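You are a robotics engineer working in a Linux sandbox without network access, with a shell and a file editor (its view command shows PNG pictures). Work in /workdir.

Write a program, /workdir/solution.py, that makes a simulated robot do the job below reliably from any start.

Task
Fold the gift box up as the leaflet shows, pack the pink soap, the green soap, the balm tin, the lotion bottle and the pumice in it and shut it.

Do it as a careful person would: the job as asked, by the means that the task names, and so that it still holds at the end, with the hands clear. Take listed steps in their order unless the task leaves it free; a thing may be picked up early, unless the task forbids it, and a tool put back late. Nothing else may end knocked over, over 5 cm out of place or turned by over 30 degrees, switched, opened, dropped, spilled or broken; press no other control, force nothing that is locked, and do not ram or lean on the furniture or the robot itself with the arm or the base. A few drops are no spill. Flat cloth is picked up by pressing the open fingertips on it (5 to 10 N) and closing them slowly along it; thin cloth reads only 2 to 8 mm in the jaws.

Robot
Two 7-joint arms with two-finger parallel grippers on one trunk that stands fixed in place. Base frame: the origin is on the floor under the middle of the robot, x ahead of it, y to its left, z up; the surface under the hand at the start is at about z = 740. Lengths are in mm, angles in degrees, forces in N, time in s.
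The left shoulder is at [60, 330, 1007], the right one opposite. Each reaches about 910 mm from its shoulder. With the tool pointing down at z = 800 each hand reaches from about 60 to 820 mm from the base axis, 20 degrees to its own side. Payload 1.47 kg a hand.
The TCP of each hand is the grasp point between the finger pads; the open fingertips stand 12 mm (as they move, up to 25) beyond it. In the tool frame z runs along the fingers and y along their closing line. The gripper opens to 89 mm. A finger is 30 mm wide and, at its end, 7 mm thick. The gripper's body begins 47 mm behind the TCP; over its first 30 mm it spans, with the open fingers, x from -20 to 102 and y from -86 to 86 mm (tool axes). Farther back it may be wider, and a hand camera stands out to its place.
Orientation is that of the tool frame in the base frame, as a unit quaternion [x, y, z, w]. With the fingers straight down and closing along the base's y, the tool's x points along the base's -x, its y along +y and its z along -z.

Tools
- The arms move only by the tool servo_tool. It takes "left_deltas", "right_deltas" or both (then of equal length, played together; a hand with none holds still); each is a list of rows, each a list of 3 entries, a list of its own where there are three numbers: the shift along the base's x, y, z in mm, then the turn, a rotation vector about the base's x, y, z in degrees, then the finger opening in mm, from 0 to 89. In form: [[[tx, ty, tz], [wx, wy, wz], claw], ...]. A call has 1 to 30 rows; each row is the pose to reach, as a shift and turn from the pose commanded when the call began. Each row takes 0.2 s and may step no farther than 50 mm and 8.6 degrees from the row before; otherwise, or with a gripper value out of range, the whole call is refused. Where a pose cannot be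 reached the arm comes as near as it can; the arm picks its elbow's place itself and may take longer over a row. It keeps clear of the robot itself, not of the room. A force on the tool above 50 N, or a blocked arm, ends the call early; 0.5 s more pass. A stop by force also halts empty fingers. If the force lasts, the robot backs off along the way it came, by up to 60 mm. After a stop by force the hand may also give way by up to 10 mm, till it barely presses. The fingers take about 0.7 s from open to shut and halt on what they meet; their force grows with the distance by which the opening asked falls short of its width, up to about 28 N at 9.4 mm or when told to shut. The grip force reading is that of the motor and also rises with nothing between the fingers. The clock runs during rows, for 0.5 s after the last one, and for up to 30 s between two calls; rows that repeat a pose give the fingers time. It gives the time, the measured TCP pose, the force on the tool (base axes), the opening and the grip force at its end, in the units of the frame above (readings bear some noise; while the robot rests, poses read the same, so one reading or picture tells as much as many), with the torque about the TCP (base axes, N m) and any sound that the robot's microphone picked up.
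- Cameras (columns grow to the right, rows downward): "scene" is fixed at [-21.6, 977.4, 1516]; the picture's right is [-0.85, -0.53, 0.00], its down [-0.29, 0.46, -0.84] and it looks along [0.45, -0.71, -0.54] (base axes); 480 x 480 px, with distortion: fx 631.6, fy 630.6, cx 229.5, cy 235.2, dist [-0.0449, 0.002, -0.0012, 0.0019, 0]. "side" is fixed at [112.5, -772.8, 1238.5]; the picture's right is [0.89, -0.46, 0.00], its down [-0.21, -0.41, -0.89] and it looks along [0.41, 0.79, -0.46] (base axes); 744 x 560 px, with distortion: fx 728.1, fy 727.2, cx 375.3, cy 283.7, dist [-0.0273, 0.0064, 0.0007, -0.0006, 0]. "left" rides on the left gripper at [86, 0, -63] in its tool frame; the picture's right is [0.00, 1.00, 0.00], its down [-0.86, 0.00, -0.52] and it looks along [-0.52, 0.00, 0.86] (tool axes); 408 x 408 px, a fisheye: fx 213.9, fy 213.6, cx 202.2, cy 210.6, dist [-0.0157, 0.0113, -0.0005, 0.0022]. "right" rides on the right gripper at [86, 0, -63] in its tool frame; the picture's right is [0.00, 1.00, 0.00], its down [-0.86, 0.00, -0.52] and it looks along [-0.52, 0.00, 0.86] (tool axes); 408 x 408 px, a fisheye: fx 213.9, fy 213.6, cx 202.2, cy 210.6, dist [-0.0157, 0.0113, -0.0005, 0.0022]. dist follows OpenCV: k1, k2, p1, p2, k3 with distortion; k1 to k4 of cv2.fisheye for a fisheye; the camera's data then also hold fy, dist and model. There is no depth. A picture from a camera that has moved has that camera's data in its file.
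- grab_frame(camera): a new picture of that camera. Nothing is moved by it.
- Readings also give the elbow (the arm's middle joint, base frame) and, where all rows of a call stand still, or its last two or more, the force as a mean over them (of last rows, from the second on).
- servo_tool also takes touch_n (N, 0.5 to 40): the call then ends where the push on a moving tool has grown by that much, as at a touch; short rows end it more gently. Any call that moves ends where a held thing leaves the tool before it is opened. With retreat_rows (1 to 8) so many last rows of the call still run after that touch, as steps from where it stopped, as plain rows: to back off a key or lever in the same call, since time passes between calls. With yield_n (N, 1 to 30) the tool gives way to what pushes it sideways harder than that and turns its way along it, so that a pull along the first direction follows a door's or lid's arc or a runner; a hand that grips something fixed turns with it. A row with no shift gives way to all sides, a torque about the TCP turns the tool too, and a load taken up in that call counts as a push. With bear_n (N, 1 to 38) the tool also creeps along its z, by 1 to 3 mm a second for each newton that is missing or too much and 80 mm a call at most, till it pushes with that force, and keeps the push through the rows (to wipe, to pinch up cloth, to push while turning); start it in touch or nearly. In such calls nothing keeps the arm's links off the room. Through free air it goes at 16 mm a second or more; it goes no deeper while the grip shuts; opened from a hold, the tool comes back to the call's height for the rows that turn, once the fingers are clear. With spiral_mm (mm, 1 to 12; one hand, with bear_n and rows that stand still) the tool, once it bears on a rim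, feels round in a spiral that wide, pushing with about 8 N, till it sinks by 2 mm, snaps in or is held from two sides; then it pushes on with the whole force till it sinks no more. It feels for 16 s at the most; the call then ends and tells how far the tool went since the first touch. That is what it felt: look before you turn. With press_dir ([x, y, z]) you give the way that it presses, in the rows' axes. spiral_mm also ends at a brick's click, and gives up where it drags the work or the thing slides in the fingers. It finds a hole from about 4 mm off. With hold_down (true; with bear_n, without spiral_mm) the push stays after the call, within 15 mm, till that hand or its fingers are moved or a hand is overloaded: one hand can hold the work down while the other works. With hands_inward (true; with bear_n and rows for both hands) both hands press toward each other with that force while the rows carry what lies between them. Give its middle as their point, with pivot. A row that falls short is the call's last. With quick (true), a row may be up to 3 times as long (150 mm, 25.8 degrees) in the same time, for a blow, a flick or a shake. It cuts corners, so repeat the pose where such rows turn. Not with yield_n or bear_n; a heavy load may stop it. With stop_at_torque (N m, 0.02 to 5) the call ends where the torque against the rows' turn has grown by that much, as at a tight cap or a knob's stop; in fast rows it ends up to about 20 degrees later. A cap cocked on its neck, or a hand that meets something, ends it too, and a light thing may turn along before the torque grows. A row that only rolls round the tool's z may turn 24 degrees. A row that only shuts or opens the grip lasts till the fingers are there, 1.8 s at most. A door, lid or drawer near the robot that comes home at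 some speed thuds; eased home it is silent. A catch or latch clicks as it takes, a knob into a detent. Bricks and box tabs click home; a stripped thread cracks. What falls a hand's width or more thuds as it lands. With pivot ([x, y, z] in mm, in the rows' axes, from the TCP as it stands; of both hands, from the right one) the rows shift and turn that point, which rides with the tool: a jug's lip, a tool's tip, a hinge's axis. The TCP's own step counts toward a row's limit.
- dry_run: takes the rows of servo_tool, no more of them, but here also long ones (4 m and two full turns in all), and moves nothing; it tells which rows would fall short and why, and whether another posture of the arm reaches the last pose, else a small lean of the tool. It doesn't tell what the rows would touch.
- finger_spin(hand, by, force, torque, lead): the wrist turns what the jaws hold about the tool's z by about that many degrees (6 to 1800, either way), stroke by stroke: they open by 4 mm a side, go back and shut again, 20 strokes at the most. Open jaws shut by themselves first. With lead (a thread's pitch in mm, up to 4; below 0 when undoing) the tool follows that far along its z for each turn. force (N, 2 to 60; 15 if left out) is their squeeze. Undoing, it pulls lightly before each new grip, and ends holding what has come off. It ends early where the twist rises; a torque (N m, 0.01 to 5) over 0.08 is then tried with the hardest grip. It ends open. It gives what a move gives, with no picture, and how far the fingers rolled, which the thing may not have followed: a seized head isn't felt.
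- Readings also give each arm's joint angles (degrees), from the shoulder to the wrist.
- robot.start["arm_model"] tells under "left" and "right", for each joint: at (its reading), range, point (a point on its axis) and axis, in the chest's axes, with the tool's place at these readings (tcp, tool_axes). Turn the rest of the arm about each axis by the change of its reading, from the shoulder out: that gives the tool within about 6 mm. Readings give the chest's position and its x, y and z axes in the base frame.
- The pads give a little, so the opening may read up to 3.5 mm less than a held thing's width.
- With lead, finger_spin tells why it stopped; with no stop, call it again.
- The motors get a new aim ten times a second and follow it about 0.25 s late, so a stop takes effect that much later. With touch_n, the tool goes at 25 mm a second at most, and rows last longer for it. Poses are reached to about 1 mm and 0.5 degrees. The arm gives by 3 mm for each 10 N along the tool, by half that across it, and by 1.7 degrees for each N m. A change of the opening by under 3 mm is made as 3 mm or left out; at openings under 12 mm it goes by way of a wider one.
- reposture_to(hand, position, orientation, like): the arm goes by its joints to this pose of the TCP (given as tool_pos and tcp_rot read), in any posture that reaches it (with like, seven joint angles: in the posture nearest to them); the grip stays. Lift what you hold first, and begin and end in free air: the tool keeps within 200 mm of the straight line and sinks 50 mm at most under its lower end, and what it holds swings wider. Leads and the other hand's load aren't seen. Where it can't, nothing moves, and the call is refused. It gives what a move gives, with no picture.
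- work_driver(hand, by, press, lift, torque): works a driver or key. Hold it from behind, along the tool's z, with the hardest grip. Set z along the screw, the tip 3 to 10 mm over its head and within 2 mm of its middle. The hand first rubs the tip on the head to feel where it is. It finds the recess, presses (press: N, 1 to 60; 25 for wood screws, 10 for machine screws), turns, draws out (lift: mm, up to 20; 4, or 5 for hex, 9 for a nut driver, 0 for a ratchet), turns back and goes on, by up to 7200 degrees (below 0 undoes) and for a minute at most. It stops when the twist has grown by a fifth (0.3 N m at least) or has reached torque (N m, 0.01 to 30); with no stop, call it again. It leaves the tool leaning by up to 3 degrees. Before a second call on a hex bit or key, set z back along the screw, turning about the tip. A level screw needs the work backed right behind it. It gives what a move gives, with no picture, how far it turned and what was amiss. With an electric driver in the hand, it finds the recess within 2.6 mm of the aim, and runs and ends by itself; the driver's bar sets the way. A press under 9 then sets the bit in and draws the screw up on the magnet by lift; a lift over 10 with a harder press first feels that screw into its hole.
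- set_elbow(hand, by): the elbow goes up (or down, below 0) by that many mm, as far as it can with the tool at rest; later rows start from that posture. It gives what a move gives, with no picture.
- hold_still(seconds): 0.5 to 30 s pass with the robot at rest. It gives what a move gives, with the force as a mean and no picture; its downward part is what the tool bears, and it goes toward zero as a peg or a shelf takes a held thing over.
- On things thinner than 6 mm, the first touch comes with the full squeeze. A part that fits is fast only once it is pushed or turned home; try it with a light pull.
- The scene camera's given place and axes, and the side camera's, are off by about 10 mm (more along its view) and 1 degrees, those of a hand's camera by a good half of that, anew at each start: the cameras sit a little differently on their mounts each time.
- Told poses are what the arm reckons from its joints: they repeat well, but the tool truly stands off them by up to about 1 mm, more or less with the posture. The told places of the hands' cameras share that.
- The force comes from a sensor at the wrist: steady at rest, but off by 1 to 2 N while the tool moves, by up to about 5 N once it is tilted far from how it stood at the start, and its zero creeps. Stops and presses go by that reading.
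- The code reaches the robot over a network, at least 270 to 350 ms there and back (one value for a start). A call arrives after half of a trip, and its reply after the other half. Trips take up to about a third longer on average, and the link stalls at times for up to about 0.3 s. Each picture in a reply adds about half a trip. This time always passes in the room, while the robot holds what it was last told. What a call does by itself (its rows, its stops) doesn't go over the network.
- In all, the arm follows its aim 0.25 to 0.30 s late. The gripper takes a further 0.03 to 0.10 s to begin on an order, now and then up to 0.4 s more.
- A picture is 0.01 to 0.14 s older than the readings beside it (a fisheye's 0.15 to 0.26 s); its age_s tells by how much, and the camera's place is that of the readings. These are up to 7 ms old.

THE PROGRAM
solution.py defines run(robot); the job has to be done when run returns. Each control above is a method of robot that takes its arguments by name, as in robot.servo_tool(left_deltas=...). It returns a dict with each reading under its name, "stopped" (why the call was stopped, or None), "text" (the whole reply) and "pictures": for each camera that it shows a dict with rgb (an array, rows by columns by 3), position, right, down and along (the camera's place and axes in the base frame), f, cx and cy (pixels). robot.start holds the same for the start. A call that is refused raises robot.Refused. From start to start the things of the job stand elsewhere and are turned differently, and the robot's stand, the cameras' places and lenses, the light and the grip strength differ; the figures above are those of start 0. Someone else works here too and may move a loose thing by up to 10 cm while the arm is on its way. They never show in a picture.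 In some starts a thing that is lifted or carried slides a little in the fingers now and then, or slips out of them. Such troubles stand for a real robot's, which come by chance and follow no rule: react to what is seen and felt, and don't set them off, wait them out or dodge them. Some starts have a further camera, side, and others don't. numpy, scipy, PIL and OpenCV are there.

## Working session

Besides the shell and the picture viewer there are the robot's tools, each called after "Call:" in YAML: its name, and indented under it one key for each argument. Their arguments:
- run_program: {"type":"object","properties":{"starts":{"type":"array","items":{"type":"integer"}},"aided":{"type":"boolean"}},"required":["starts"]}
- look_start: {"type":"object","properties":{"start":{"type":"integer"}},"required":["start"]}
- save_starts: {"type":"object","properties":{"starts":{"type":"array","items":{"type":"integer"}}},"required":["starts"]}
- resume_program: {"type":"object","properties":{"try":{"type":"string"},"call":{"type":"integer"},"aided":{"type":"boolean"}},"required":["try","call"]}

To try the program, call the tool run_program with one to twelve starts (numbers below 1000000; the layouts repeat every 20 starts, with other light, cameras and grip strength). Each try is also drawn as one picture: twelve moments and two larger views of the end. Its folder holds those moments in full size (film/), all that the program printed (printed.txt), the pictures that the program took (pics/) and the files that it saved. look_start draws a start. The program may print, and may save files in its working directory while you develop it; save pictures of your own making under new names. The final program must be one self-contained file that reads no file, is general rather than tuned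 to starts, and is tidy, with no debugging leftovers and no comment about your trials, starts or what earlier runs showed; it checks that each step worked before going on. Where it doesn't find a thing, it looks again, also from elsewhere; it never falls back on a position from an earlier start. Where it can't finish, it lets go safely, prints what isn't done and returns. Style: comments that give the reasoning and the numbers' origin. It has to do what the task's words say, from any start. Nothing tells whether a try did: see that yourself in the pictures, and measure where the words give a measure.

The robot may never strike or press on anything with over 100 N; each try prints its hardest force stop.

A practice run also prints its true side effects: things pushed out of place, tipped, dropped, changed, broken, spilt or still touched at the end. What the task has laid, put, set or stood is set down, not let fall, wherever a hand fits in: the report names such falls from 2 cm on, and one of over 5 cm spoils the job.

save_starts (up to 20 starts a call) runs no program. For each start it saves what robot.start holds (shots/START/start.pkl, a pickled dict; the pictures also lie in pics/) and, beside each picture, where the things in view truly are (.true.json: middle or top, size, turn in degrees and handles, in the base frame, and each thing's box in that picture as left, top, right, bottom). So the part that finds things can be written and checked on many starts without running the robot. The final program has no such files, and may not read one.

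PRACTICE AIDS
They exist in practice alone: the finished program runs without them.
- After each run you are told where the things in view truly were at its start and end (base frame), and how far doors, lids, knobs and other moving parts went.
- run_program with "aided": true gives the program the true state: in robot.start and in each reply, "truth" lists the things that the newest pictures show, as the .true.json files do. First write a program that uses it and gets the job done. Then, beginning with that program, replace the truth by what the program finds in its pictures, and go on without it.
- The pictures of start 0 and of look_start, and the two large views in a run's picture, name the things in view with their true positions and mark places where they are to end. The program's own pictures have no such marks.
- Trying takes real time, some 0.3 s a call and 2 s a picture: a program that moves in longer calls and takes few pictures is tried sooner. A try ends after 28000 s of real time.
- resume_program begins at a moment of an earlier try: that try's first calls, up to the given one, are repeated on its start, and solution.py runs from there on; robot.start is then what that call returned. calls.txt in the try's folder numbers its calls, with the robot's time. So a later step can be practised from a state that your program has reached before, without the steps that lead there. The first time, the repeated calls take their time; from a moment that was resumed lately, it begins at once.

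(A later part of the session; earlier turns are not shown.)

```bash
cd /workdir; wc -l src/*.py; cat src/00_head.py src/10_geom.py src/30_arms.py
```

```text
   36 src/00_head.py
  146 src/10_geom.py
  220 src/20_vision.py
  126 src/25_room.py
  287 src/30_arms.py
  460 src/40_steps.py
   74 src/50_plan.py
  285 src/60_job.py
 1634 total
"""Fold the gift box as the leaflet shows, pack the five things in it and shut it.

One hand holds the blank down while a shut fingertip of the other lifts a
panel by its cut edge and folds it past upright, since card springs back by
about half.  The hand cameras calibrate themselves on the flat blank and then
follow the box by fitting a hinged model of it to its yellow outline, which
also tells how far each fold has stayed.

Lengths are in mm, angles in degrees, forces in N.  Box frame: origin on the
table under the middle of the floor, X toward the right side, Y toward the lid.
"""
import contextlib
import math
from collections import namedtuple
from functools import lru_cache

import cv2
import numpy as np
from scipy.optimize import least_squares
from scipy.spatial.transform import Rotation

TABLE = 740.0                      # height of the table, from the task
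UP = np.array([0.0, 0.0, 1.0])
HANDS = ("left", "right")
OTHER = {"left": "right", "right": "left"}
SIGN = {"left": -1, "right": 1}    # sign of X on that side of the box


class Upset(Exception):
    """A move went otherwise than planned: the hands must come up and look before anything is tried again."""


class Failed(Exception):
    """The job cannot be finished."""


# ---------------------------------------------------------------- geometry

def sind(a):
    return math.sin(math.radians(a))


def cosd(a):
    return math.cos(math.radians(a))


def wrap(a):
    return (a + 180) % 360 - 180


def heading(a):
    """Level unit vector at azimuth a."""
    return np.array([cosd(a), sind(a), 0.0])


def unit(v):
    return v / np.linalg.norm(v)


def azimuth(v):
    return math.degrees(math.atan2(v[1], v[0]))


def turn(vector):
    return Rotation.from_rotvec(np.asarray(vector, float), degrees=True).as_matrix()


def turn_vector(matrix):
    return Rotation.from_matrix(matrix).as_rotvec(degrees=True)


def tool_axes(camera, lean=0.0, toward=0.0):
    """Fingers down, the camera on the side of azimuth `camera`, the body leaning toward an azimuth."""
    return turn(heading(toward + 90) * lean) @ turn(UP * camera) @ np.diag([1.0, -1.0, -1.0])


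def split_axes(axes):
    """The reverse of tool_axes: the camera's azimuth, and the lean as a rotation vector."""
    body = -axes[:, 2]
    axis = np.cross(UP, body)
    size = np.linalg.norm(axis)
    lean = axis / size * math.degrees(math.atan2(size, body[2])) if size > 1e-9 else np.zeros(3)
    return azimuth((turn(-lean) @ axes)[:, 0]), lean


def both_ways(half):
    """An outline that is symmetric in X, from its right half."""
    return half + [(-x, y) for x, y in reversed(half)]


# The blank as measured in rectified pictures.  Each panel has its parent, a point of its crease,
# the azimuth in which it points away from that crease, and its outline, all lying flat.
CARD = 2.6
SIDE_X, WALL_Y, EAR_Y, WING_X = 96.5, 74.1, 70.6, 92.0
TOP_Y, INNER_Y, LID_Y, FLAP_Y = -121.8, -129.2, 122.1, 260.2
SIDE_LENGTH, INNER_EDGE, FLAP_LENGTH, WING_LENGTH = 48.0, -176.0, 39.5, 40.0
PANELS = {
    "floor": (None, (0, 0), 0, both_ways([(SIDE_X, -WALL_Y), (SIDE_X, WALL_Y)])),
    "front wall": ("floor", (0, -WALL_Y), -90, both_ways([(96.5, TOP_Y), (96.5, -WALL_Y)])),
    "wall top": ("front wall", (0, TOP_Y), -90, both_ways([(94, INNER_Y), (94, TOP_Y)])),
    "inner wall": ("wall top", (0, INNER_Y), -90, both_ways(
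        [(35, INNER_EDGE), (37, -179), (70, -179), (72, INNER_EDGE), (91.2, INNER_EDGE), (93.8, INNER_Y)])),
    "back wall": ("floor", (0, WALL_Y), 90, both_ways([(96.5, WALL_Y), (96.5, LID_Y)])),
    "lid": ("back wall", (0, LID_Y), 90, both_ways([(WING_X, LID_Y), (WING_X, FLAP_Y)])),
    "flap": ("lid", (0, FLAP_Y), 90, both_ways([(87.3, FLAP_Y), (75.6, FLAP_Y + FLAP_LENGTH)])),
}
for _side, _s in SIGN.items():
    for _name, _parent, (_x, _y), _out, _outline in (
            ("side", "floor", (SIDE_X, 0), 90 - 90 * _s,
             [(SIDE_X, -EAR_Y), (144.5, -EAR_Y), (144.5, EAR_Y), (SIDE_X, EAR_Y)]),
            ("front ear", _side + " side", (120, -EAR_Y), -90,
             [(99, -EAR_Y), (99, -131.5), (133, -131.5), (142.7, -112), (142.7, -EAR_Y)]),
            ("back ear", _side + " side", (120, EAR_Y), 90,
             [(99, EAR_Y), (99, 125.6), (133, 125.6), (142.7, 106), (142.7, EAR_Y)]),
            ("wing", "lid", (WING_X, 190), 90 - 90 * _s,
             [(WING_X, 127.3), (111, 136.5), (123.5, 154), (132, 174), (132, 238), (WING_X, 253.7)])):
        PANELS[f"{_side} {_name}"] = (_parent, (_s * _x, _y), _out, [(_s * x, y) for x, y in _outline])


def rim_samples(spacing=5.0):
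    """Points along all panel rims in the card's middle plane: panel number, place, outward direction."""
    rows = []
    for number, (_, _, _, outline) in enumerate(PANELS.values()):
        corners = np.array(outline, float)
        sense = np.sign(cv2.contourArea(corners.astype(np.float32), True))
        for a, b in zip(corners, np.roll(corners, -1, axis=0)):
            length = np.linalg.norm(b - a)
            out = sense * np.array([b[1] - a[1], a[0] - b[0]]) / length
            count = max(1, round(length / spacing))
            rows += [[number, *(a + (b - a) * i / count), CARD / 2, *out, 0, i > 0] for i in range(count)]
    rows = np.array(rows)
    return rows[:, 0].astype(int), rows[:, 1:4], rows[:, 4:7], rows[:, 7] > 0


RIM_PANEL, RIM_POINT, RIM_OUT, RIM_STRAIGHT = rim_samples()


@lru_cache(maxsize=64)
def panel_frames(angles):
    """For each panel, the rotation and the shift in the box frame that take it from flat to folded."""
    frames = {None: (np.eye(3), np.zeros(3))}
    for (name, (parent, crease, out, _)), angle in zip(PANELS.items(), angles):
        axes, shift = frames[parent]
        folded = axes @ turn(heading(out - 90) * angle)
        frames[name] = (folded, shift + (axes - folded) @ [*crease, CARD / 2])
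    return np.array([frames[name][0] for name in PANELS]), np.array([frames[name][1] for name in PANELS])


class Box:
    """Where the box lies on the table, and the angle of each of its creases."""

    def __init__(self, x, y, yaw, folds=None):
        self.centre, self.yaw = np.array([x, y, TABLE]), yaw
        self.X, self.Y = heading(yaw), heading(yaw + 90)
        self.basis = np.array([self.X, self.Y, UP]).T
        self.folds = {**dict.fromkeys(PANELS, 0.0), **(folds or {})}

    def at(self, x, y, z=0.0):
        return self.centre + self.basis @ [x, y, z]

    def local(self, point):
        return (point - self.centre) @ self.basis

    def toward(self, angle):
        return heading(self.yaw + angle)

    def moved(self, x, y, yaw):
        return Box(x, y, yaw, self.folds)

    def folded(self, folds):
        return Box(*self.centre[:2], self.yaw, {**self.folds, **folds})

    def frames(self):
        axes, shift = panel_frames(tuple(self.folds.values()))
        return self.basis @ axes, self.centre + shift @ self.basis.T

    def place(self, panel=RIM_PANEL, flat=RIM_POINT):
        """Where points of the flat blank are now; by default all the rim samples."""
        axes, shift = self.frames()
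        return np.einsum("nij,nj->ni", axes[panel], flat) + shift[panel]


# ---------------------------------------------------------------- moving the arms

SHOULDER = {"left": np.array([60.0, 330.0, 1007.0]), "right": np.array([60.0, -330.0, 1007.0])}
# From the arm model: the two long links, and how far the wrist joint sits behind and beside the TCP.
UPPER_ARM, FOREARM, WRIST_BEHIND, WRIST_BESIDE = 297.7, 351.2, 247.0, 76.0
HALF_FINGER = 15.0
# Balls (x, y, z in the tool frame, and radius) that cover the gripper's body and its camera.
BODY_BALLS = [(0, s * y, z, r) for s in (-1, 1) for y, z, r in ((32, -72, 30), (26, -110, 36), (15, -145, 42))] + [
    (0, 0, -180, 42), (0, 0, -215, 42), (-45, 0, -115, 28), (94, 0, -77, 27), (60, 0, -100, 10)]

Pose = namedtuple("Pose", "tcp axes width")


def tip_length(width):
    """How far the fingertips stand beyond the TCP; they swing on an arc as they open."""
    return np.interp(width, [0, 30, 45, 60, 75, 89], [23.6, 24.3, 23.8, 22.4, 19.3, 14.4])


def tip_pose(tip, axes, width=0.0):
    return Pose(tip - axes[:, 2] * tip_length(width), axes, width)


def shifted(pose, by):
    return pose._replace(tcp=pose.tcp + by)


def lifted(pose, height):
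    """The pose with its fingertips at least `height` above the table."""
    return shifted(pose, UP * max(0.0, TABLE + height - pose.tcp[2] - pose.axes[2, 2] * tip_length(pose.width)))


class Arm:
    """How an arm stands at a pose, with its elbow where it was read, or else up and swung outward by `swing`."""

    def __init__(self, hand, pose, elbow=None, swing=0):
        shoulder, along = SHOULDER[hand], pose.axes[:, 2]
        wrist = neck = pose.tcp - WRIST_BEHIND * along
        for _ in range(2):
            span = np.linalg.norm(wrist - shoulder)
            out = (wrist - shoulder) / span
            bend = np.clip((UPPER_ARM ** 2 + span ** 2 - FOREARM ** 2) / (2 * UPPER_ARM * span), -1, 1)
            up, aside = unit(UP - out * out[2]), unit(np.array([out[1], -out[0], 0])) * SIGN[hand]
            self.elbow = elbow if elbow is not None else shoulder + UPPER_ARM * (
                out * bend + (up * cosd(swing) + aside * sind(swing)) * math.sqrt(1 - bend ** 2))
            ahead = unit(neck - self.elbow - along * ((neck - self.elbow) @ along))
            wrist = neck - WRIST_BESIDE * ahead
        span = np.linalg.norm(wrist - shoulder)
        # Reach to spare, short of a straight elbow and of one folded so far that the wrist meets the shoulder.
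        self.spare = min(UPPER_ARM + FOREARM - 12 - span, span - 148)
        # The last joint is at zero when the camera points away from the elbow.
        self.roll = math.degrees(math.atan2(ahead @ pose.axes[:, 1], ahead @ pose.axes[:, 0]))
        self.azimuth = azimuth(wrist - shoulder)

        half = pose.width / 2
        gripper = np.array([(0, s * y, z, r) for s in (-1, 1) for y, z, r in (
            (half + 3, 12, 16), (half + 5, -15, 17), (32 + 0.76 * half, -45, 20))] + BODY_BALLS, float)
        gripper[:, :3] = pose.tcp + gripper[:, :3] @ pose.axes.T
        across = np.cross(along, ahead)
        self.balls = np.vstack([gripper, [[*(wrist + k * across), 52] for k in (-45, 0, 45)],
                                [[*(end + (self.elbow - end) * k / 5), 58]
                                 for end in (wrist, shoulder) for k in range(1, 6)]])
        # The other shoulder's housing stands 100 mm off its axis, on a side that changes with that arm's posture.
        x, y, z = (self.balls[:, :3] - SHOULDER[OTHER[hand]]).T
        self.spare = min(self.spare, (np.hypot(np.maximum(np.hypot(x, y) - 100, 0), z) - 62 - self.balls[:, 3]).min())

    def gap(self, other):
        apart = np.linalg.norm(self.balls[:, None, :3] - other.balls[:, :3], axis=2)
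        return (apart - self.balls[:, None, 3] - other.balls[:, 3]).min()

    def distance(self, points):
        return (np.linalg.norm(self.balls[:, None, :3] - points, axis=2) - self.balls[:, 3:]).min()

    def clearance(self, room):
        return (room.clearance(self.balls[:, :3]) - self.balls[:, 3]).min()


def joint_angles(model, hand, pose, arm):
    """The angles at which the robot's own model of the arm stands as `arm` does."""
    chest, side = SHOULDER[hand] * UP, -SIGN[hand]

    def errors(angles):
        axes, shift, joints = np.eye(3), chest, []
        for point, axis, change in zip(np.array(model["point"]), np.array(model["axis"]), angles - model["at"]):
            joints.append(axes @ point + shift)
            axes = axes @ turn(unit(axis) * change)
            shift = joints[-1] - axes @ point
        askew = turn_vector(axes @ np.array(model["tool_axes"]).T @ pose.axes.T)
        return np.concatenate([axes @ model["tcp"] + shift - pose.tcp, 5 * askew, 0.1 * (joints[3] - arm.elbow)])

    guess = [-side * arm.azimuth, 20, 0, 90, 0, 70, np.clip(side * arm.roll, -170, 170)]
    return least_squares(errors, guess, bounds=np.array(model["range"]).T, max_nfev=40).x


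class Rig:
    """The two arms: keeps the pose that each was last told, and cuts ways into rows."""

    def __init__(self, robot):
        self.robot, self.reading = robot, robot.start
        self.aim = {hand: self.measured(hand, min(89.0, robot.start[hand + "_width"])) for hand in HANDS}
        self.room = self.holder = None
        self.heard = ""

    def read(self, hand, name):
        return np.array(self.reading[f"{hand}_{name}"], float)

    def measured(self, hand, width):
        return Pose(self.read(hand, "tool_pos"), Rotation.from_quat(self.read(hand, "tcp_rot")).as_matrix(), width)

    def take_over(self, hand):
        """After a stop, a press or a shortfall, rows count from the measured pose."""
        self.aim[hand] = self.measured(hand, self.aim[hand].width)

    def tip(self, hand):
        pose = self.measured(hand, self.aim[hand].width)
        return pose.tcp + pose.axes[:, 2] * tip_length(pose.width)

    def force(self, hand):
        return self.read(hand, "contact_force")

    def holds(self, hand):
        """Whether something keeps the jaws wider than they were told."""
        return self.read(hand, "width") > self.aim[hand].width + 1.2

    def arm(self, hand):
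        return Arm(hand, self.aim[hand], self.read(hand, "elbow"))

    def rows(self, hand, way, step=40, angle=8):
        """Poses through `way`, turning the camera round the side on which the last joint stays in range."""
        rows, start = [], self.aim[hand]
        roll = -SIGN[hand] * self.read(hand, "joint angles")[6]
        for goal in way:
            (camera, lean), (goal_camera, goal_lean) = split_axes(start.axes), split_axes(goal.axes)
            spin = wrap(goal_camera - camera)
            roll += spin - wrap(Arm(hand, goal).azimuth - Arm(hand, start).azimuth)
            if abs(roll) > 180 and abs(spin) > 20:
                spin, roll = spin - math.copysign(360, roll), wrap(roll)
            count = math.ceil(max(1, np.linalg.norm(goal.tcp - start.tcp) / step,
                                  math.hypot(spin, 1.1 * np.linalg.norm(goal_lean - lean)) / angle))
            rows += [Pose(start.tcp + (goal.tcp - start.tcp) * share,
                          turn(lean + (goal_lean - lean) * share) @ tool_axes(camera + spin * share), goal.width)
                     for share in np.arange(1, count + 1) / count]
            start = goal
        return rows

    def play(self, ways, step=40, angle=8, **options):
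        """Move one hand or both through their ways.  Returns whether a touch ended the move."""
        rows = {hand: self.rows(hand, way, step, angle) for hand, way in ways.items()}
        length = max(map(len, rows.values()))
        rows = {hand: poses + poses[-1:] * (length - len(poses)) for hand, poses in rows.items()}
        size = 20                                    # so many rows never add up to a half turn
        for first in range(0, length, size):
            self.reading = self.robot.servo_tool(**options, **{
                hand + "_deltas": [[(pose.tcp - self.aim[hand].tcp).tolist(),
                                    turn_vector(pose.axes @ self.aim[hand].axes.T).tolist(), float(pose.width)]
                                   for pose in poses[first:first + size]] for hand, poses in rows.items()})
            text, stopped = self.reading["text"], self.reading["stopped"]
            self.heard += " ".join(line for line in text.splitlines() if line.startswith("heard"))
            short = "out of reach" in text
            for hand, poses in rows.items():
                self.aim[hand] = poses[first:first + size][-1]
                if stopped or short or "bear_n" in options:
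                    self.take_over(hand)
            if stopped and "touch_n" in options:
                return True
            if stopped or short:
                raise Upset(stopped or "a pose was out of reach")
        return False

    def go(self, hand, *way, **options):
        return self.play({hand: way}, **options)

    def shift(self, hand, by, **options):
        return self.go(hand, shifted(self.aim[hand], by), **options)

    def grip(self, hand, width):
        self.go(hand, self.aim[hand]._replace(width=width))

    def bear(self, hand, force, direction, rows=8, **options):
        self.go(hand, *[self.aim[hand]] * rows, bear_n=force, press_dir=direction.tolist(), **options)

    def wait(self, seconds):
        self.reading = self.robot.hold_still(seconds=seconds)

    def rise(self, hand, height):
        """Straight up.  A holding finger eases off first, or the arm's spring would drag the box by 5 mm."""
        self.take_over(hand)
        if self.holder == hand:
            self.holder = None
            self.bear(hand, 2, -UP, yield_n=1)
        self.go(hand, shifted(self.aim[hand], UP * 8), lifted(shifted(self.aim[hand], UP * 8), height))
        self.take_over(hand)

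    def spare_along(self, hand, way):
        """The least room, in mm, that the arm has on this way: from the other arm, the things and its limits."""
        other, spare = self.arm(OTHER[hand]), []
        for pose in self.rows(hand, way):
            arm = Arm(hand, pose)
            spare += [arm.gap(other), arm.spare + 20] + ([arm.clearance(self.room) + 15] if self.room else [])
        return min(spare)

    def parking(self, hand):
        """Out on the hand's own side, where the other arm never comes."""
        return tip_pose(np.array([380, -SIGN[hand] * 520, TABLE + 230]), tool_axes(-SIGN[hand] * 90))

    def travel(self, hand, goal, height):
        """Up, across with the fingertips at `height` or above, and down to `goal`; round the other arm."""
        first, last = lifted(self.aim[hand], height), lifted(goal, height)
        aside = lifted(self.parking(hand), height)._replace(width=first.width)
        detours = [[], [first._replace(axes=last.axes)], [last._replace(axes=first.axes)],
                   [aside._replace(axes=first.axes), aside._replace(axes=last.axes)]]
        best = (-np.inf, None)
        for detour in detours:
            way = [first, *detour, last] + self.descent(last, goal)
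            best = max(best, (self.spare_along(hand, way), way), key=lambda pair: pair[0])
            if best[0] > 15:
                break
            if self.holder is None and self.make_way(OTHER[hand], height):
                return self.travel(hand, goal, height)
        if best[0] < -5:
            raise Upset(f"there is no clear way for the {hand} hand")
        self.go(hand, *best[1])

    @staticmethod
    def descent(start, goal):
        """The last rows are short, so that the arm does not swing past the goal."""
        return [shifted(goal, UP * above) for above in (42, 20, 7, 0) if goal.tcp[2] + above < start.tcp[2] - 1]

    def approach(self, hand, goal):
        """Across at the present height and down to a goal that is near."""
        above = shifted(goal, UP * max(0, self.aim[hand].tcp[2] - goal.tcp[2]))
        self.go(hand, above, *self.descent(above, goal))

    def make_way(self, hand, height):
        """Take a free hand out to its parking place without turning it.  Returns whether it had to move."""
        pose, place = self.aim[hand], self.parking(hand).tcp
        if np.linalg.norm(pose.tcp[:2] - place[:2]) < 30:
            return False
        camera = split_axes(pose.axes)[0]
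        roll = -SIGN[hand] * self.read(hand, "joint angles")[6]
        swing = wrap(azimuth(place - SHOULDER[hand]) - Arm(hand, pose).azimuth)
        camera += np.clip(roll - swing, -150, 150) - (roll - swing)
        self.go(hand, lifted(pose, height), lifted(Pose(place, tool_axes(camera), pose.width), height))
        return True

    def jump(self, hand, goal, swing=0):
        """Go by the joints, through free air, into the posture that Arm reckons with."""
        like = joint_angles(self.robot.start["arm_model"][hand], hand, goal, Arm(hand, goal, swing=swing))
        try:
            self.reading = self.robot.reposture_to(hand=hand, position=goal.tcp.tolist(), like=like.tolist(),
                                                   orientation=Rotation.from_matrix(goal.axes).as_quat().tolist())
            self.take_over(hand)
        except self.robot.Refused:
            self.go(hand, goal._replace(width=self.aim[hand].width))

    def wandered(self, hand, swing=0):
        """The arm picks its elbow's place itself; this is how far that is from the one that Arm reckons with."""
        return np.linalg.norm(self.read(hand, "elbow") - Arm(hand, self.aim[hand], swing=swing).elbow)

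    def straighten(self, hand):
        if self.wandered(hand) > 150:                # on so long a way the tool swings wide
            self.make_way(hand, 230)
        if self.wandered(hand) > 60:
            self.jump(hand, self.aim[hand])

    def elbow_out(self, hand):
        """Swing the elbow away from the other arm, as far as the last joint's travel allows."""
        swing = max((swing for swing in (15, 30) if abs(Arm(hand, self.aim[hand], swing=swing).roll) < 155), default=0)
        if self.wandered(hand, swing) > 40:
            self.jump(hand, self.aim[hand], swing)

    def come_up(self, height):
        """Raise both hands, the holding one last.  One that the other arm hems in waits for it, or edges away."""
        waiting = sorted(HANDS, key=lambda hand: hand == self.holder)
        for attempt in range(8):
            hand = waiting.pop(0)
            try:
                if attempt > 2:
                    steps = [shifted(self.aim[hand], 25 * heading(angle) + 5 * UP) for angle in range(0, 360, 45)]
                    self.go(hand, max(steps, key=lambda pose: self.spare_along(hand, [pose])))
                self.rise(hand, height)
            except Upset:
                waiting.append(hand)
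            if not waiting:
                return
        raise Failed("the hands cannot come up")
```

```bash
cd /workdir; cat src/40_steps.py
```

```text
# ---------------------------------------------------------------- the steps

HOVER = 115.0       # fingertips this high pass over the walls, and their camera takes in the whole box


class Stance(namedtuple("Stance", "hand x y z camera lean toward width", defaults=(0, 0, 0))):
    """A hand's pose in the box frame: its fingertips' place, its axes as in tool_axes, and its opening."""

    def at(self, box):
        axes = tool_axes(box.yaw + self.camera, self.lean, box.yaw + self.toward)
        return tip_pose(box.at(self.x, self.y, self.z), axes, self.width)


class Step:
    """One fold, or another piece of the job.

    stances:  the poses that it needs room for; the hand looks from above the first
    folds:    the angles at which it leaves its creases
    outcomes: the states, good and bad, that the pictures afterwards have to tell apart
    least:    the angle from which on the crease of the step's name counts as folded
    """

    def __init__(self, name, hand, stances, folds, least):
        self.name, self.hand, self.stances, self.folds, self.least = name, hand, stances, folds, least
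        self.outcomes = [{name: angle} for angle in range(0, 121, 8)]
        self.made = False

    def done(self, box):
        return self.made and box.folds[self.name] >= self.least


class Flap(Step):
    """Lift a panel by its cut edge, with the side of a fingertip, and fold it over to `final`."""

    def __init__(self, name, hand, crease, length, final, rest, least, push=(12, 16), dwell=0, lever=0.72):
        self.crease, self.out, self.length, self.lever = crease, PANELS[name][2], length, lever * length
        self.hand, self.final, self.push, self.dwell = hand, final, push, dwell
        stances = [self.finger(length + 7, 0), self.pressing(min(final, 140)), self.pressing(final)]
        super().__init__(name, hand, stances, {name: rest}, least)

    def finger(self, out, z):
        """The finger with its inner face `out` from the crease."""
        return Stance(self.hand, *(self.crease + (out + HALF_FINGER) * heading(self.out)[:2]), z, self.out)

    def pressing(self, angle):
        """The finger with its lower edge on the outer face of the panel, when that stands at `angle`."""
        return self.finger(self.lever * cosd(angle) + CARD / 2 * sind(angle),
                           self.lever * sind(angle) + CARD / 2 * (1 - cosd(angle)))

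    def raise_edge(self, rig, box):
        """Stand the panel upright, with the finger against its outer face."""
        first = box.folds[self.name] if box.folds[self.name] > 12 else 0
        if first > 65:                               # from an earlier go
            rig.approach(self.hand, self.finger(self.length, self.lever).at(box))
            rig.go(self.hand, self.pressing(90).at(box), step=5)
            return
        for _ in range(3):
            if self.carry_edge(rig, box, first):
                return
            # Off the table, only the fingertip's corner carries the edge, and may lose it or stick on top of it.
            # The panel then rests at 26 to 38 degrees, where the finger gets well below its edge.
            rig.go(self.hand, self.finger(self.length + 7, self.length).at(box), step=10)
            first = 24
        raise Upset(f"the {self.name} does not stay on the finger")

    def carry_edge(self, rig, box, first):
        """Nothing fits under the card, so friction has to carry its edge: push on it and go along its arc."""
        hand, length, out, along = self.hand, self.length, box.toward(self.out), box.toward(self.out + 90)
        edge, z, zero = length * cosd(first), length * sind(first) - 6, rig.force(hand)
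        rig.approach(hand, self.finger(length + 7, max(z, 9)).at(box))
        if not first:
            rig.shift(hand, -13 * UP, touch_n=2.5, step=2.5)
            z = rig.tip(hand)[2] - TABLE - 0.9           # which presses it on the table with 3 N
            if abs(z) > 3:
                raise Upset(f"the finger did not meet the table beside the {self.name}")
        rig.go(hand, self.finger(edge + 6, z).at(box), self.finger(edge - 4, z).at(box), step=2.5)
        for _ in range(0 if first else 4):
            force = rig.force(hand) - zero
            missing = self.push[0] - force @ out + 0.5 * max(0, force[2])     # less the friction on the table
            if missing < 2:
                break
            rig.shift(hand, -out * min(4, missing / 2), step=2)
        # Up to about 50 degrees the edge cannot slide on the finger, and a level push would only jam it.
        start, angles = rig.aim[hand], [first] + [angle for angle in (4, 10, 18, 30, 45, 62) if angle > first]
        for low, high in zip(angles, angles[1:]):
            rig.go(hand, *[shifted(start, length * (out * (cosd(a) - cosd(first)) + UP * (sind(a) - sind(first))))
                           for a in np.linspace(low, high, 4)[1:]])
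            force = rig.force(hand) - zero
            if not first and high < 45 and force @ out < self.push[0] / 4:
                raise Upset(f"the edge of the {self.name} slipped off the finger")
            # Keep up the push, and give way sideways; the arm's stiffness is about 2.5 and 5 N/mm there.
            push = self.push[high >= 10] * cosd(high) if high < 45 else 0
            start = shifted(start, along * np.clip(force @ along / 5, -1, 1)
                            - out * np.clip((push - force @ out) / 2.5, -1.5, 3.5))
        # From here the finger slides down onto the panel's face, which then bears on it with 2 to 4 N.
        stuck = rig.go(hand, self.pressing(90).at(box), touch_n=14, step=5)
        force = rig.force(hand) - zero
        return not stuck and force @ out > 1.2 and force[2] < 8

    def work(self, job):
        rig, box = job.rig, job.box
        self.raise_edge(rig, box)
        arc = [self.pressing(angle).at(box) for angle in np.linspace(90, self.final, 1 + (self.final - 82) // 8)]
        rig.go(self.hand, *arc, step=7)
        if self.dwell:
            # A crease that is held over sets farther.  It resists with 4 N; 9 N take the panel as far as it goes.
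            rig.bear(self.hand, 9, UP * cosd(self.final) - box.toward(self.out) * sind(self.final))
            rig.wait(self.dwell)
        rig.go(self.hand, *arc[::-1], self.finger(self.length + 7, self.lever).at(box), step=15)


class Ear(Step):
    """Sweep an ear of a raised side inward with a fingertip, round its upright crease."""

    def __init__(self, side, end, final, rest, least, dwell=0):
        self.hand, self.end, self.final, self.dwell = side, 1 if end == "back" else -1, final, dwell
        name = f"{side} {end} ear"
        super().__init__(name, side, [self.finger(0, 30), self.finger(80), self.finger(115), self.finger(final)],
                         {name: rest}, least)

    def finger(self, angle, gap=0):
        """On the ear's outer face 34 mm from its crease.  Only the tip may touch, low down, or the side would
        tilt inward and the ear's corner catch in a crease of the floor; so the finger leans out at first."""
        off, outward = HALF_FINGER + gap, 90 - 90 * SIGN[self.hand]
        x = SIDE_X - 34 * sind(angle) + off * cosd(angle)
        y = self.end * (EAR_Y + 34 * cosd(angle) + off * sind(angle)) + CARD / 2
        z, lean = np.interp(angle, [30, 110], [8, 12]), np.interp(angle, [40, 90], [12, 0])
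        return Stance(self.hand, SIGN[self.hand] * x, y, z, outward, lean, outward)

    def work(self, job):
        rig, box = job.rig, job.box
        first = np.clip(box.folds[self.name] - 35, 0, 45)
        rig.approach(self.hand, self.finger(first, 0 if first else 30).at(box))
        # An ear takes about 1 N.
        if rig.go(self.hand, *[self.finger(angle).at(box) for angle in np.linspace(first, self.final, 14)], touch_n=10):
            rig.go(self.hand, self.finger(45, 10).at(box), step=10)
            raise Upset(f"the {self.name} caught on something")
        if self.dwell:
            rig.wait(self.dwell)
        rig.go(self.hand, *[self.finger(angle).at(box) for angle in np.linspace(self.final, 45, 9)], step=10)


class Upright(Step):
    """Folding its ears leaves a side leaning out by 5 degrees more; a push up to upright undoes that."""

    def __init__(self, side):
        self.beside = Stance(side, SIGN[side] * (SIDE_X + HALF_FINGER + 24), 0, 7, 90 - 90 * SIGN[side])
        super().__init__(side + " side", side, [self.beside], {}, 0)
        self.outcomes = []

    def work(self, job):
        rig, box = job.rig, job.box
        rig.approach(self.hand, self.beside.at(box))
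        rig.shift(self.hand, -25 * SIGN[self.hand] * box.X, touch_n=6, step=4)
        rig.go(self.hand, self.beside.at(box), step=10)


class FrontWall(Flap):
    """Stand the front wall up, roll the inner wall over the ears and snap its tabs into the floor."""

    HOLD = Stance("left", 0, 48, CARD, 118, 28, 118), 28
    CREASED = {"wall top": 3, "inner wall": 58}
    LOCKED = {"front wall": 89.5, "wall top": 80.5, "inner wall": 98.5, "left side": 89, "right side": 89,
              "left front ear": 89.6, "right front ear": 89.6}
    # The fingertip's way (Y, z): over the wall, round the inner crease at 32 mm from it, then off the
    # inner wall's edge and after it into the corner.  Each go bends the strip more, which lowers the way
    # over it: the heights are for bends of up to 80 and of 107 degrees.
    OVER = [(-91, 59, 57), (-75, 64, 57), (-55, 71, 57), (-36, 62, 51), (-22, 55, 46)]
    DOWN = [(-22, 42), (-27, 31), (-31, 20), (-35, 10), (-40, 5), (-54, 4.5)]

    def __init__(self):
        # Of the strip's two inner creases, the one that yields first takes nearly all of a fold.  That has to
        # be the farther one, or the tabs drag on the floor; a hard push along the card picks it out.  The wall
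        # is then lifted by the bend that this leaves, since the whole strip would buckle.
        self.inner = Flap("inner wall", "right", (0, INNER_Y), INNER_Y - INNER_EDGE, 135, 58, 40, push=(12, 25))
        super().__init__("front wall", "right", (0, -WALL_Y), -WALL_Y - INNER_Y + 0.4, 90, 89.5, 80, lever=0.62)
        self.ridge = Stance("left", -78, -70, 64, 90, 35, 180)
        self.stances = self.inner.stances + [self.rolling(-22, 55), self.ridge]
        self.folds = self.LOCKED
        self.outcomes = [dict.fromkeys(("front wall", "wall top", "inner wall"), 0), self.LOCKED] + [
            {"front wall": wall, "wall top": top, "inner wall": 57 + 0.4 * top}
            for wall in range(0, 66, 13) for top in (4, 20, 36)]

    @staticmethod
    def rolling(y, z):
        return Stance("right", 25, y, z, -90)       # off the middle, which leaves room for the other hand

    def roll(self, job):
        rig, box = job.rig, job.box
        if box.folds["inner wall"] < self.inner.least:
            self.inner.work(job)
            box = box.folded(self.CREASED)
        rig.approach("right", self.finger(self.length + 35, 9).at(box))
        self.raise_edge(rig, box)
        bend = box.folds["wall top"] + box.folds["inner wall"]
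        rig.go("right", *[self.rolling(y, np.interp(bend, (80, 107), z)).at(box) for y, *z in self.OVER], step=5)
        # It takes up to 20 N.  An ear that has been drawn inward blocks the way, and springs back when let go.
        if rig.go("right", *[self.rolling(*place).at(box) for place in self.DOWN], touch_n=35, step=3):
            raise Upset("the inner wall is blocked")
        if rig.force("right") @ box.Y < 3.5:        # rolled over, it springs against the finger with 7 N or more
            raise Upset("the inner wall got away from the finger")

    def work(self, job):
        rig, box = job.rig, job.box
        rig.heard = ""
        if box.folds["front wall"] < self.least:
            self.roll(job)
        else:                                       # wedged just short of its slots
            rig.go("right", lifted(self.rolling(-25, 5).at(box), job.height()))
            rig.approach("right", self.rolling(-25, 5).at(box))
            rig.go("right", self.rolling(*self.DOWN[-1]).at(box), touch_n=20, step=3)
        # Only the right finger keeps the wall from springing open, so it stays until the tabs are home.
        for again in (False, True, True):
            if again:
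                job.hold(*self.HOLD)
                rig.bear("right", 1, -UP)
            self.snap(rig, box)
            if "click" in rig.heard:
                break
        rig.rise("right", 0)
        rig.shift("right", 25 * box.Y + 10 * UP)
        if "click" not in rig.heard:
            raise Upset("the tabs did not click")

    def snap(self, rig, box):
        """Push the inner wall home, take over the hold with that finger, and press on the ridge with the other."""
        rig.bear("right", 15, -box.Y)
        rig.bear("right", 30, -UP, rows=12, hold_down=True)      # slipping by 1 mm, it would let the tabs miss
        rig.rise("left", 75)
        rig.holder = "right"
        rig.go("left", *[self.ridge._replace(**place).at(box) for place in (
            {"x": -85, "y": 40, "z": 85}, {"x": -85, "z": 85}, {})], step=25)
        rig.shift("left", -14 * UP, touch_n=3, step=3)
        for force in (12, 20, 30, 37):
            if rig.heard.count("click") < 2:
                rig.bear("left", force, -UP)
        rig.rise("left", 85)


class BackWall(Step):
    """Take the lid by a wing and swing it up with the back wall.  That springs back to about 39 degrees."""

    def __init__(self):
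        self.wide = Stance("right", WING_X + 8, 185, 16, 90, 8, 90, 70)
        super().__init__("back wall", "right", [self.wide, self.pinching(45), self.pinching(89)], {"back wall": 39}, 25)

    def pinching(self, angle):
        y, z = self.wide.y - WALL_Y, self.wide.z - CARD / 2
        return Stance("right", WING_X, WALL_Y + y * cosd(angle) - z * sind(angle),
                      CARD / 2 + y * sind(angle) + z * cosd(angle), 90, self.wide.lean - angle, 90)

    def work(self, job):
        rig, box = job.rig, job.box
        rig.approach("right", self.wide.at(box))
        pinch = self.pinching(0).at(box)
        rig.go("right", *[pinch._replace(width=width) for width in (40, 20, 0)])
        rig.grip("right", 0)
        if not 1 < rig.read("right", "width") < 7:
            rig.grip("right", 70)
            raise Upset("the jaws missed the wing")
        rig.go("right", *[self.pinching(angle).at(box) for angle in np.linspace(0, 89, 20)], step=12)
        rig.wait(8)
        rig.go("right", *[self.pinching(angle).at(box) for angle in np.linspace(89, 45, 7)], step=12)
        free = shifted(rig.aim["right"], 8 * box.X)._replace(width=70)
        rig.go("right", free, free, free, free)
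        rig.shift("right", -70 * free.axes[:, 2])


class Pack(Step):
    """Put the things into the box."""

    # Three in front and two behind, clear of where the wings and the flap will come down.  Each row fills from
    # its far end, so that a thing which slips out on its way in lands on the bare floor.
    SLOTS = {name: Stance("right", x, y, CARD + 1, camera) for name, x, y, camera in (
        ("pink soap", -55, -23, -90), ("green soap", 0, -23, -90), ("balm tin", -48, 35, -90),
        ("lotion bottle", 34, 35, 180), ("pumice", 55, -21, -90))}
    OVER_WALL = 72.0        # the walls are 51 high, and a thing may slide down in the jaws

    def __init__(self):
        super().__init__("packing", "right", list(self.SLOTS.values()), {}, 0)
        self.outcomes = []

    def done(self, box):
        return self.made

    def work(self, job):
        tries = dict.fromkeys(self.SLOTS, 0)
        while True:
            inside = job.look_inside()
            # One that has come to lie elsewhere in the box is set right, unless that has failed already.
            missing = [name for name, slot in self.SLOTS.items() if name not in inside
                       or tries[name] < 3 and np.linalg.norm(inside[name][:2] - slot[1:3]) > 15]
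            if not missing:
                return
            name = missing[0]
            tries[name] += 1
            if tries[name] > 7:
                raise Failed(f"the {name} could not be put into the box")
            try:
                self.put(job, name, self.take(job, name, wary=tries[name] < 3), stack=tries[name] > 3)
            except Upset as upset:
                print("trying again:", upset)
                job.let_go()

    @staticmethod
    def take(job, name, wary):
        """Returns the pose in which the thing was taken."""
        rig, width = job.rig, LOOKS[name][1]
        thing, base, others = job.find(name)
        pose = job.grasp(thing, base, others)
        rig.straighten("right")
        rig.travel("right", lifted(pose, max(base + 45, 54)), job.height())
        if wary:                                     # someone may have moved it meanwhile
            close = find_things(job.look("right"), thing.place, 40, base).get(name)
            if not close or np.linalg.norm(close.place - thing.place) > 9:
                raise Upset(f"the {name} is no longer where it was seen")
        if rig.go("right", pose, touch_n=5, step=5) and rig.tip("right")[2] > TABLE + base + 12:
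            raise Upset(f"the fingers met something beside the {name}")
        rig.grip("right", width - 10)                # which gives the full squeeze
        if abs(rig.read("right", "width") - width) > 4:
            rig.grip("right", pose.width)
            raise Upset(f"the jaws missed the {name}")
        job.load = name
        return rig.aim["right"]

    def put(self, job, name, taken, stack):
        rig, box = job.rig, job.box
        slot = self.SLOTS[name]._replace(width=taken.width)
        way = [lifted(slot.at(box), self.OVER_WALL)]
        if (abs(box.local(taken.tcp)[:2]) > [SIDE_X, WALL_Y]).any():
            # Low, so that it falls little should it slip out: to beside the box first, then over the wall.
            beside, low = slot._replace(x=SIDE_X + 75).at(box), BOARD_HEIGHT + THING_HEIGHT + 16
            way = [lifted(taken, low), lifted(beside, low), lifted(beside, self.OVER_WALL)] + way
        else:
            way = [lifted(taken, self.OVER_WALL)] + way
        if min(Arm("right", pose).distance(box.place()) for pose in rig.rows("right", way[:2])) < 3:
            way = [lifted(taken, job.height()), lifted(way[-1], job.height()), way[-1]]
        rig.go("right", way[0], step=15)
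        rig.go("right", *way[1:], step=25)
        rig.go("right", shifted(slot.at(box), -3 * UP), touch_n=3, step=3)
        # Had it slid in the jaws, it may have come down on a wall or on another thing; there is room for the latter.
        if rig.tip("right")[2] > TABLE + (28 if stack else 17) and rig.holds("right"):
            rig.go("right", *way[::-1], lifted(taken, taken.tcp[2] - TABLE), step=25)
            raise Upset(f"the {name} did not go down into its place")
        job.release()


class Shut(Step):
    """Squeeze the wings in from both sides, lead the lid down by them, and press it home."""

    def __init__(self):
        ends = [self.squeezing(hand, *angles, x=x) for hand in HANDS[::-1]
                for angles, x in (((39, 0), 136), ((70, 20), 91), ((90, 69), 125))]
        super().__init__("lid", "right", ends + [self.pressing(91)], {
            "back wall": 90, "lid": 90, "left wing": 88, "right wing": 88}, 80)
        self.outcomes = [{"back wall": wall, "lid": lid} for wall in range(30, 91, 10) for lid in range(0, 91, 10)]

    @staticmethod
    def squeezing(hand, wall, lid, x, above=26.0, drift=0.0):
        """A fingertip's inner edge at `x`, on the wing 100 mm from the lid's crease and `above` its face."""
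        height = LID_Y - WALL_Y
        y = WALL_Y + height * cosd(wall) + 100 * cosd(wall + lid) - above * sind(wall + lid) - drift
        z = CARD / 2 + height * sind(wall) + 100 * sind(wall + lid) + above * cosd(wall + lid)
        outward = 90 - 90 * SIGN[hand]
        # Leaning out by 8 degrees, only the tip touches, and the lid can turn about it.
        return Stance(hand, SIGN[hand] * (x + HALF_FINGER * cosd(8)), y, z - HALF_FINGER * sind(8), outward, 8, outward)

    @staticmethod
    def pressing(lid):
        """A finger on top of the lid, 116 mm from its crease, with the back wall upright."""
        return Stance("left", -10, WALL_Y - 116 * sind(lid) + HALF_FINGER + CARD / 2 * cosd(lid),
                      50 + 116 * cosd(lid) + CARD / 2 * sind(lid), 90)

    def lead_down(self, job):
        rig, box = job.rig, job.box
        wall, lid = box.folds["back wall"], box.folds["lid"]

        def both(places):
            rig.play({hand: [self.squeezing(hand, *place).at(box) for place in places] for hand in HANDS}, step=9)

        for hand in HANDS:
            beside = self.squeezing(hand, wall, lid, 136, 12).at(box)
            rig.travel(hand, lifted(beside, job.height() + 10), job.height())
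            rig.elbow_out(hand)
            rig.approach(hand, beside)
        # In along the arc of the wings' edges, to 1 mm past upright.
        both([(wall, lid, WING_X + 39 * cosd(angle), 26 + 39 * (sind(angle) - 1)) for angle in (40, 50, 60, 70, 80, 88)]
             + [(wall, lid, WING_X - 1)])
        # The lid's crease is bent along with the wall's: with a straight lid, the wall's spring would drag the box.
        bent = max(lid, 34)
        both([(*angles, WING_X - 1) for angles in np.linspace((wall, lid), (90, bent), 22)])
        # Drawing forward all the while keeps the wall upright, so that the wings clear the ears; the box slides along.
        draw = 20
        both([(90, angle, WING_X - 2, 26, draw * share ** 0.5)
              for angle, share in np.linspace((bent, 0), (69, 1), 17)])
        both([(90, 69, x, 26, draw) for x in (97, 125)])      # the lid lags by 7 degrees; its wings are in from 55
        job.box = box.moved(*box.at(0, -draw)[:2], box.yaw).folded({**self.folds, "lid": 62})

    def work(self, job):
        rig = job.rig
        if job.box.folds["lid"] < 50:
            self.lead_down(job)
            job.inspect([self])
            if job.box.folds["lid"] < 50 or job.box.folds["back wall"] < 78:
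                raise Upset("the wings did not go in")
        box = job.box
        rig.travel("left", self.pressing(42).at(box), job.height())
        rig.go("left", *[self.pressing(angle).at(box) for angle in np.linspace(42, 91, 12)], touch_n=12, step=6)
        if rig.tip("left")[2] > TABLE + 54:
            raise Upset("the lid does not go home")


class Group(namedtuple("Group", "holder force steps")):
    """Steps that are done under one hold: the holding finger's stance and how hard it presses."""


def side_step(side, hand):
    # A side goes over until its ears meet the floor, at 137 degrees, and then stays at 83.  Leaning out
    # more, it would lift its ears above the front wall.
    return Flap(side + " side", hand, (SIGN[side] * SIDE_X, 0), SIDE_LENGTH, 140, 83, 70, dwell=8)


def floor_hold(hand, side, y=0, swing=0):
    """On the floor and leaning away from the side that is worked on."""
    away = 90 + 90 * SIGN[side] + swing
    return Stance(hand, -SIGN[side] * 30, y, CARD, away, 20, away)


def first_sides():
    """The flat blank cannot be slid, so one side has to be raised wherever it lies: all the ways to do that."""
    return [Group(floor_hold(OTHER[hand], side, y, swing), 28, [side_step(side, hand)])
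            for swing in (0, 40, -40, 80, -80) for y in (0, 35, -35) for side in HANDS for hand in (side, OTHER[side])]


def later_groups(first):
    """The rest of the leaflet's steps, after the side named `first` is up."""
    second = OTHER[first]

    def ears(side):
        return [Ear(side, end, 155, 80, 55) for end in ("front", "back")] + [Upright(side)]

    def wing(side):
        # A wing has to stay springy, as the lid is led by it: folded no farther than upright, it rests at 44.
        # The back ear is folded again now that the side stands firm, or the lid's wing would land on it.
        return [Flap(side + " wing", side, (SIGN[side] * WING_X, 205), WING_LENGTH - 1, 90, 44, 28, push=(11, 15)),
                Ear(side, "back", 160, 92, 55, dwell=2)]

    # The flap has to rest past upright to find its way in behind the front wall.
    flap = Flap("flap", "left", (0, FLAP_Y), FLAP_LENGTH + 0.5, 172, 102, 80, push=(13, 18), dwell=8)
    return [
        Group(floor_hold(first, second), 28, [side_step(second, second)] + ears(second)),
        Group(floor_hold(second, first), 24, ears(first)),
        Group(*FrontWall.HOLD, [FrontWall()]),
        Group(Stance("right", 40, 172, CARD, -40, 30, -22), 34, [flap] + wing("left")),
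        Group(Stance("left", -20, 190, CARD, 180, 25, 180), 30, wing("right")),
        Group(floor_hold("left", "right", -10), 18, [BackWall()]),
        Group(None, 0, [Pack()]),
        Group(None, 0, [Shut()])]
```

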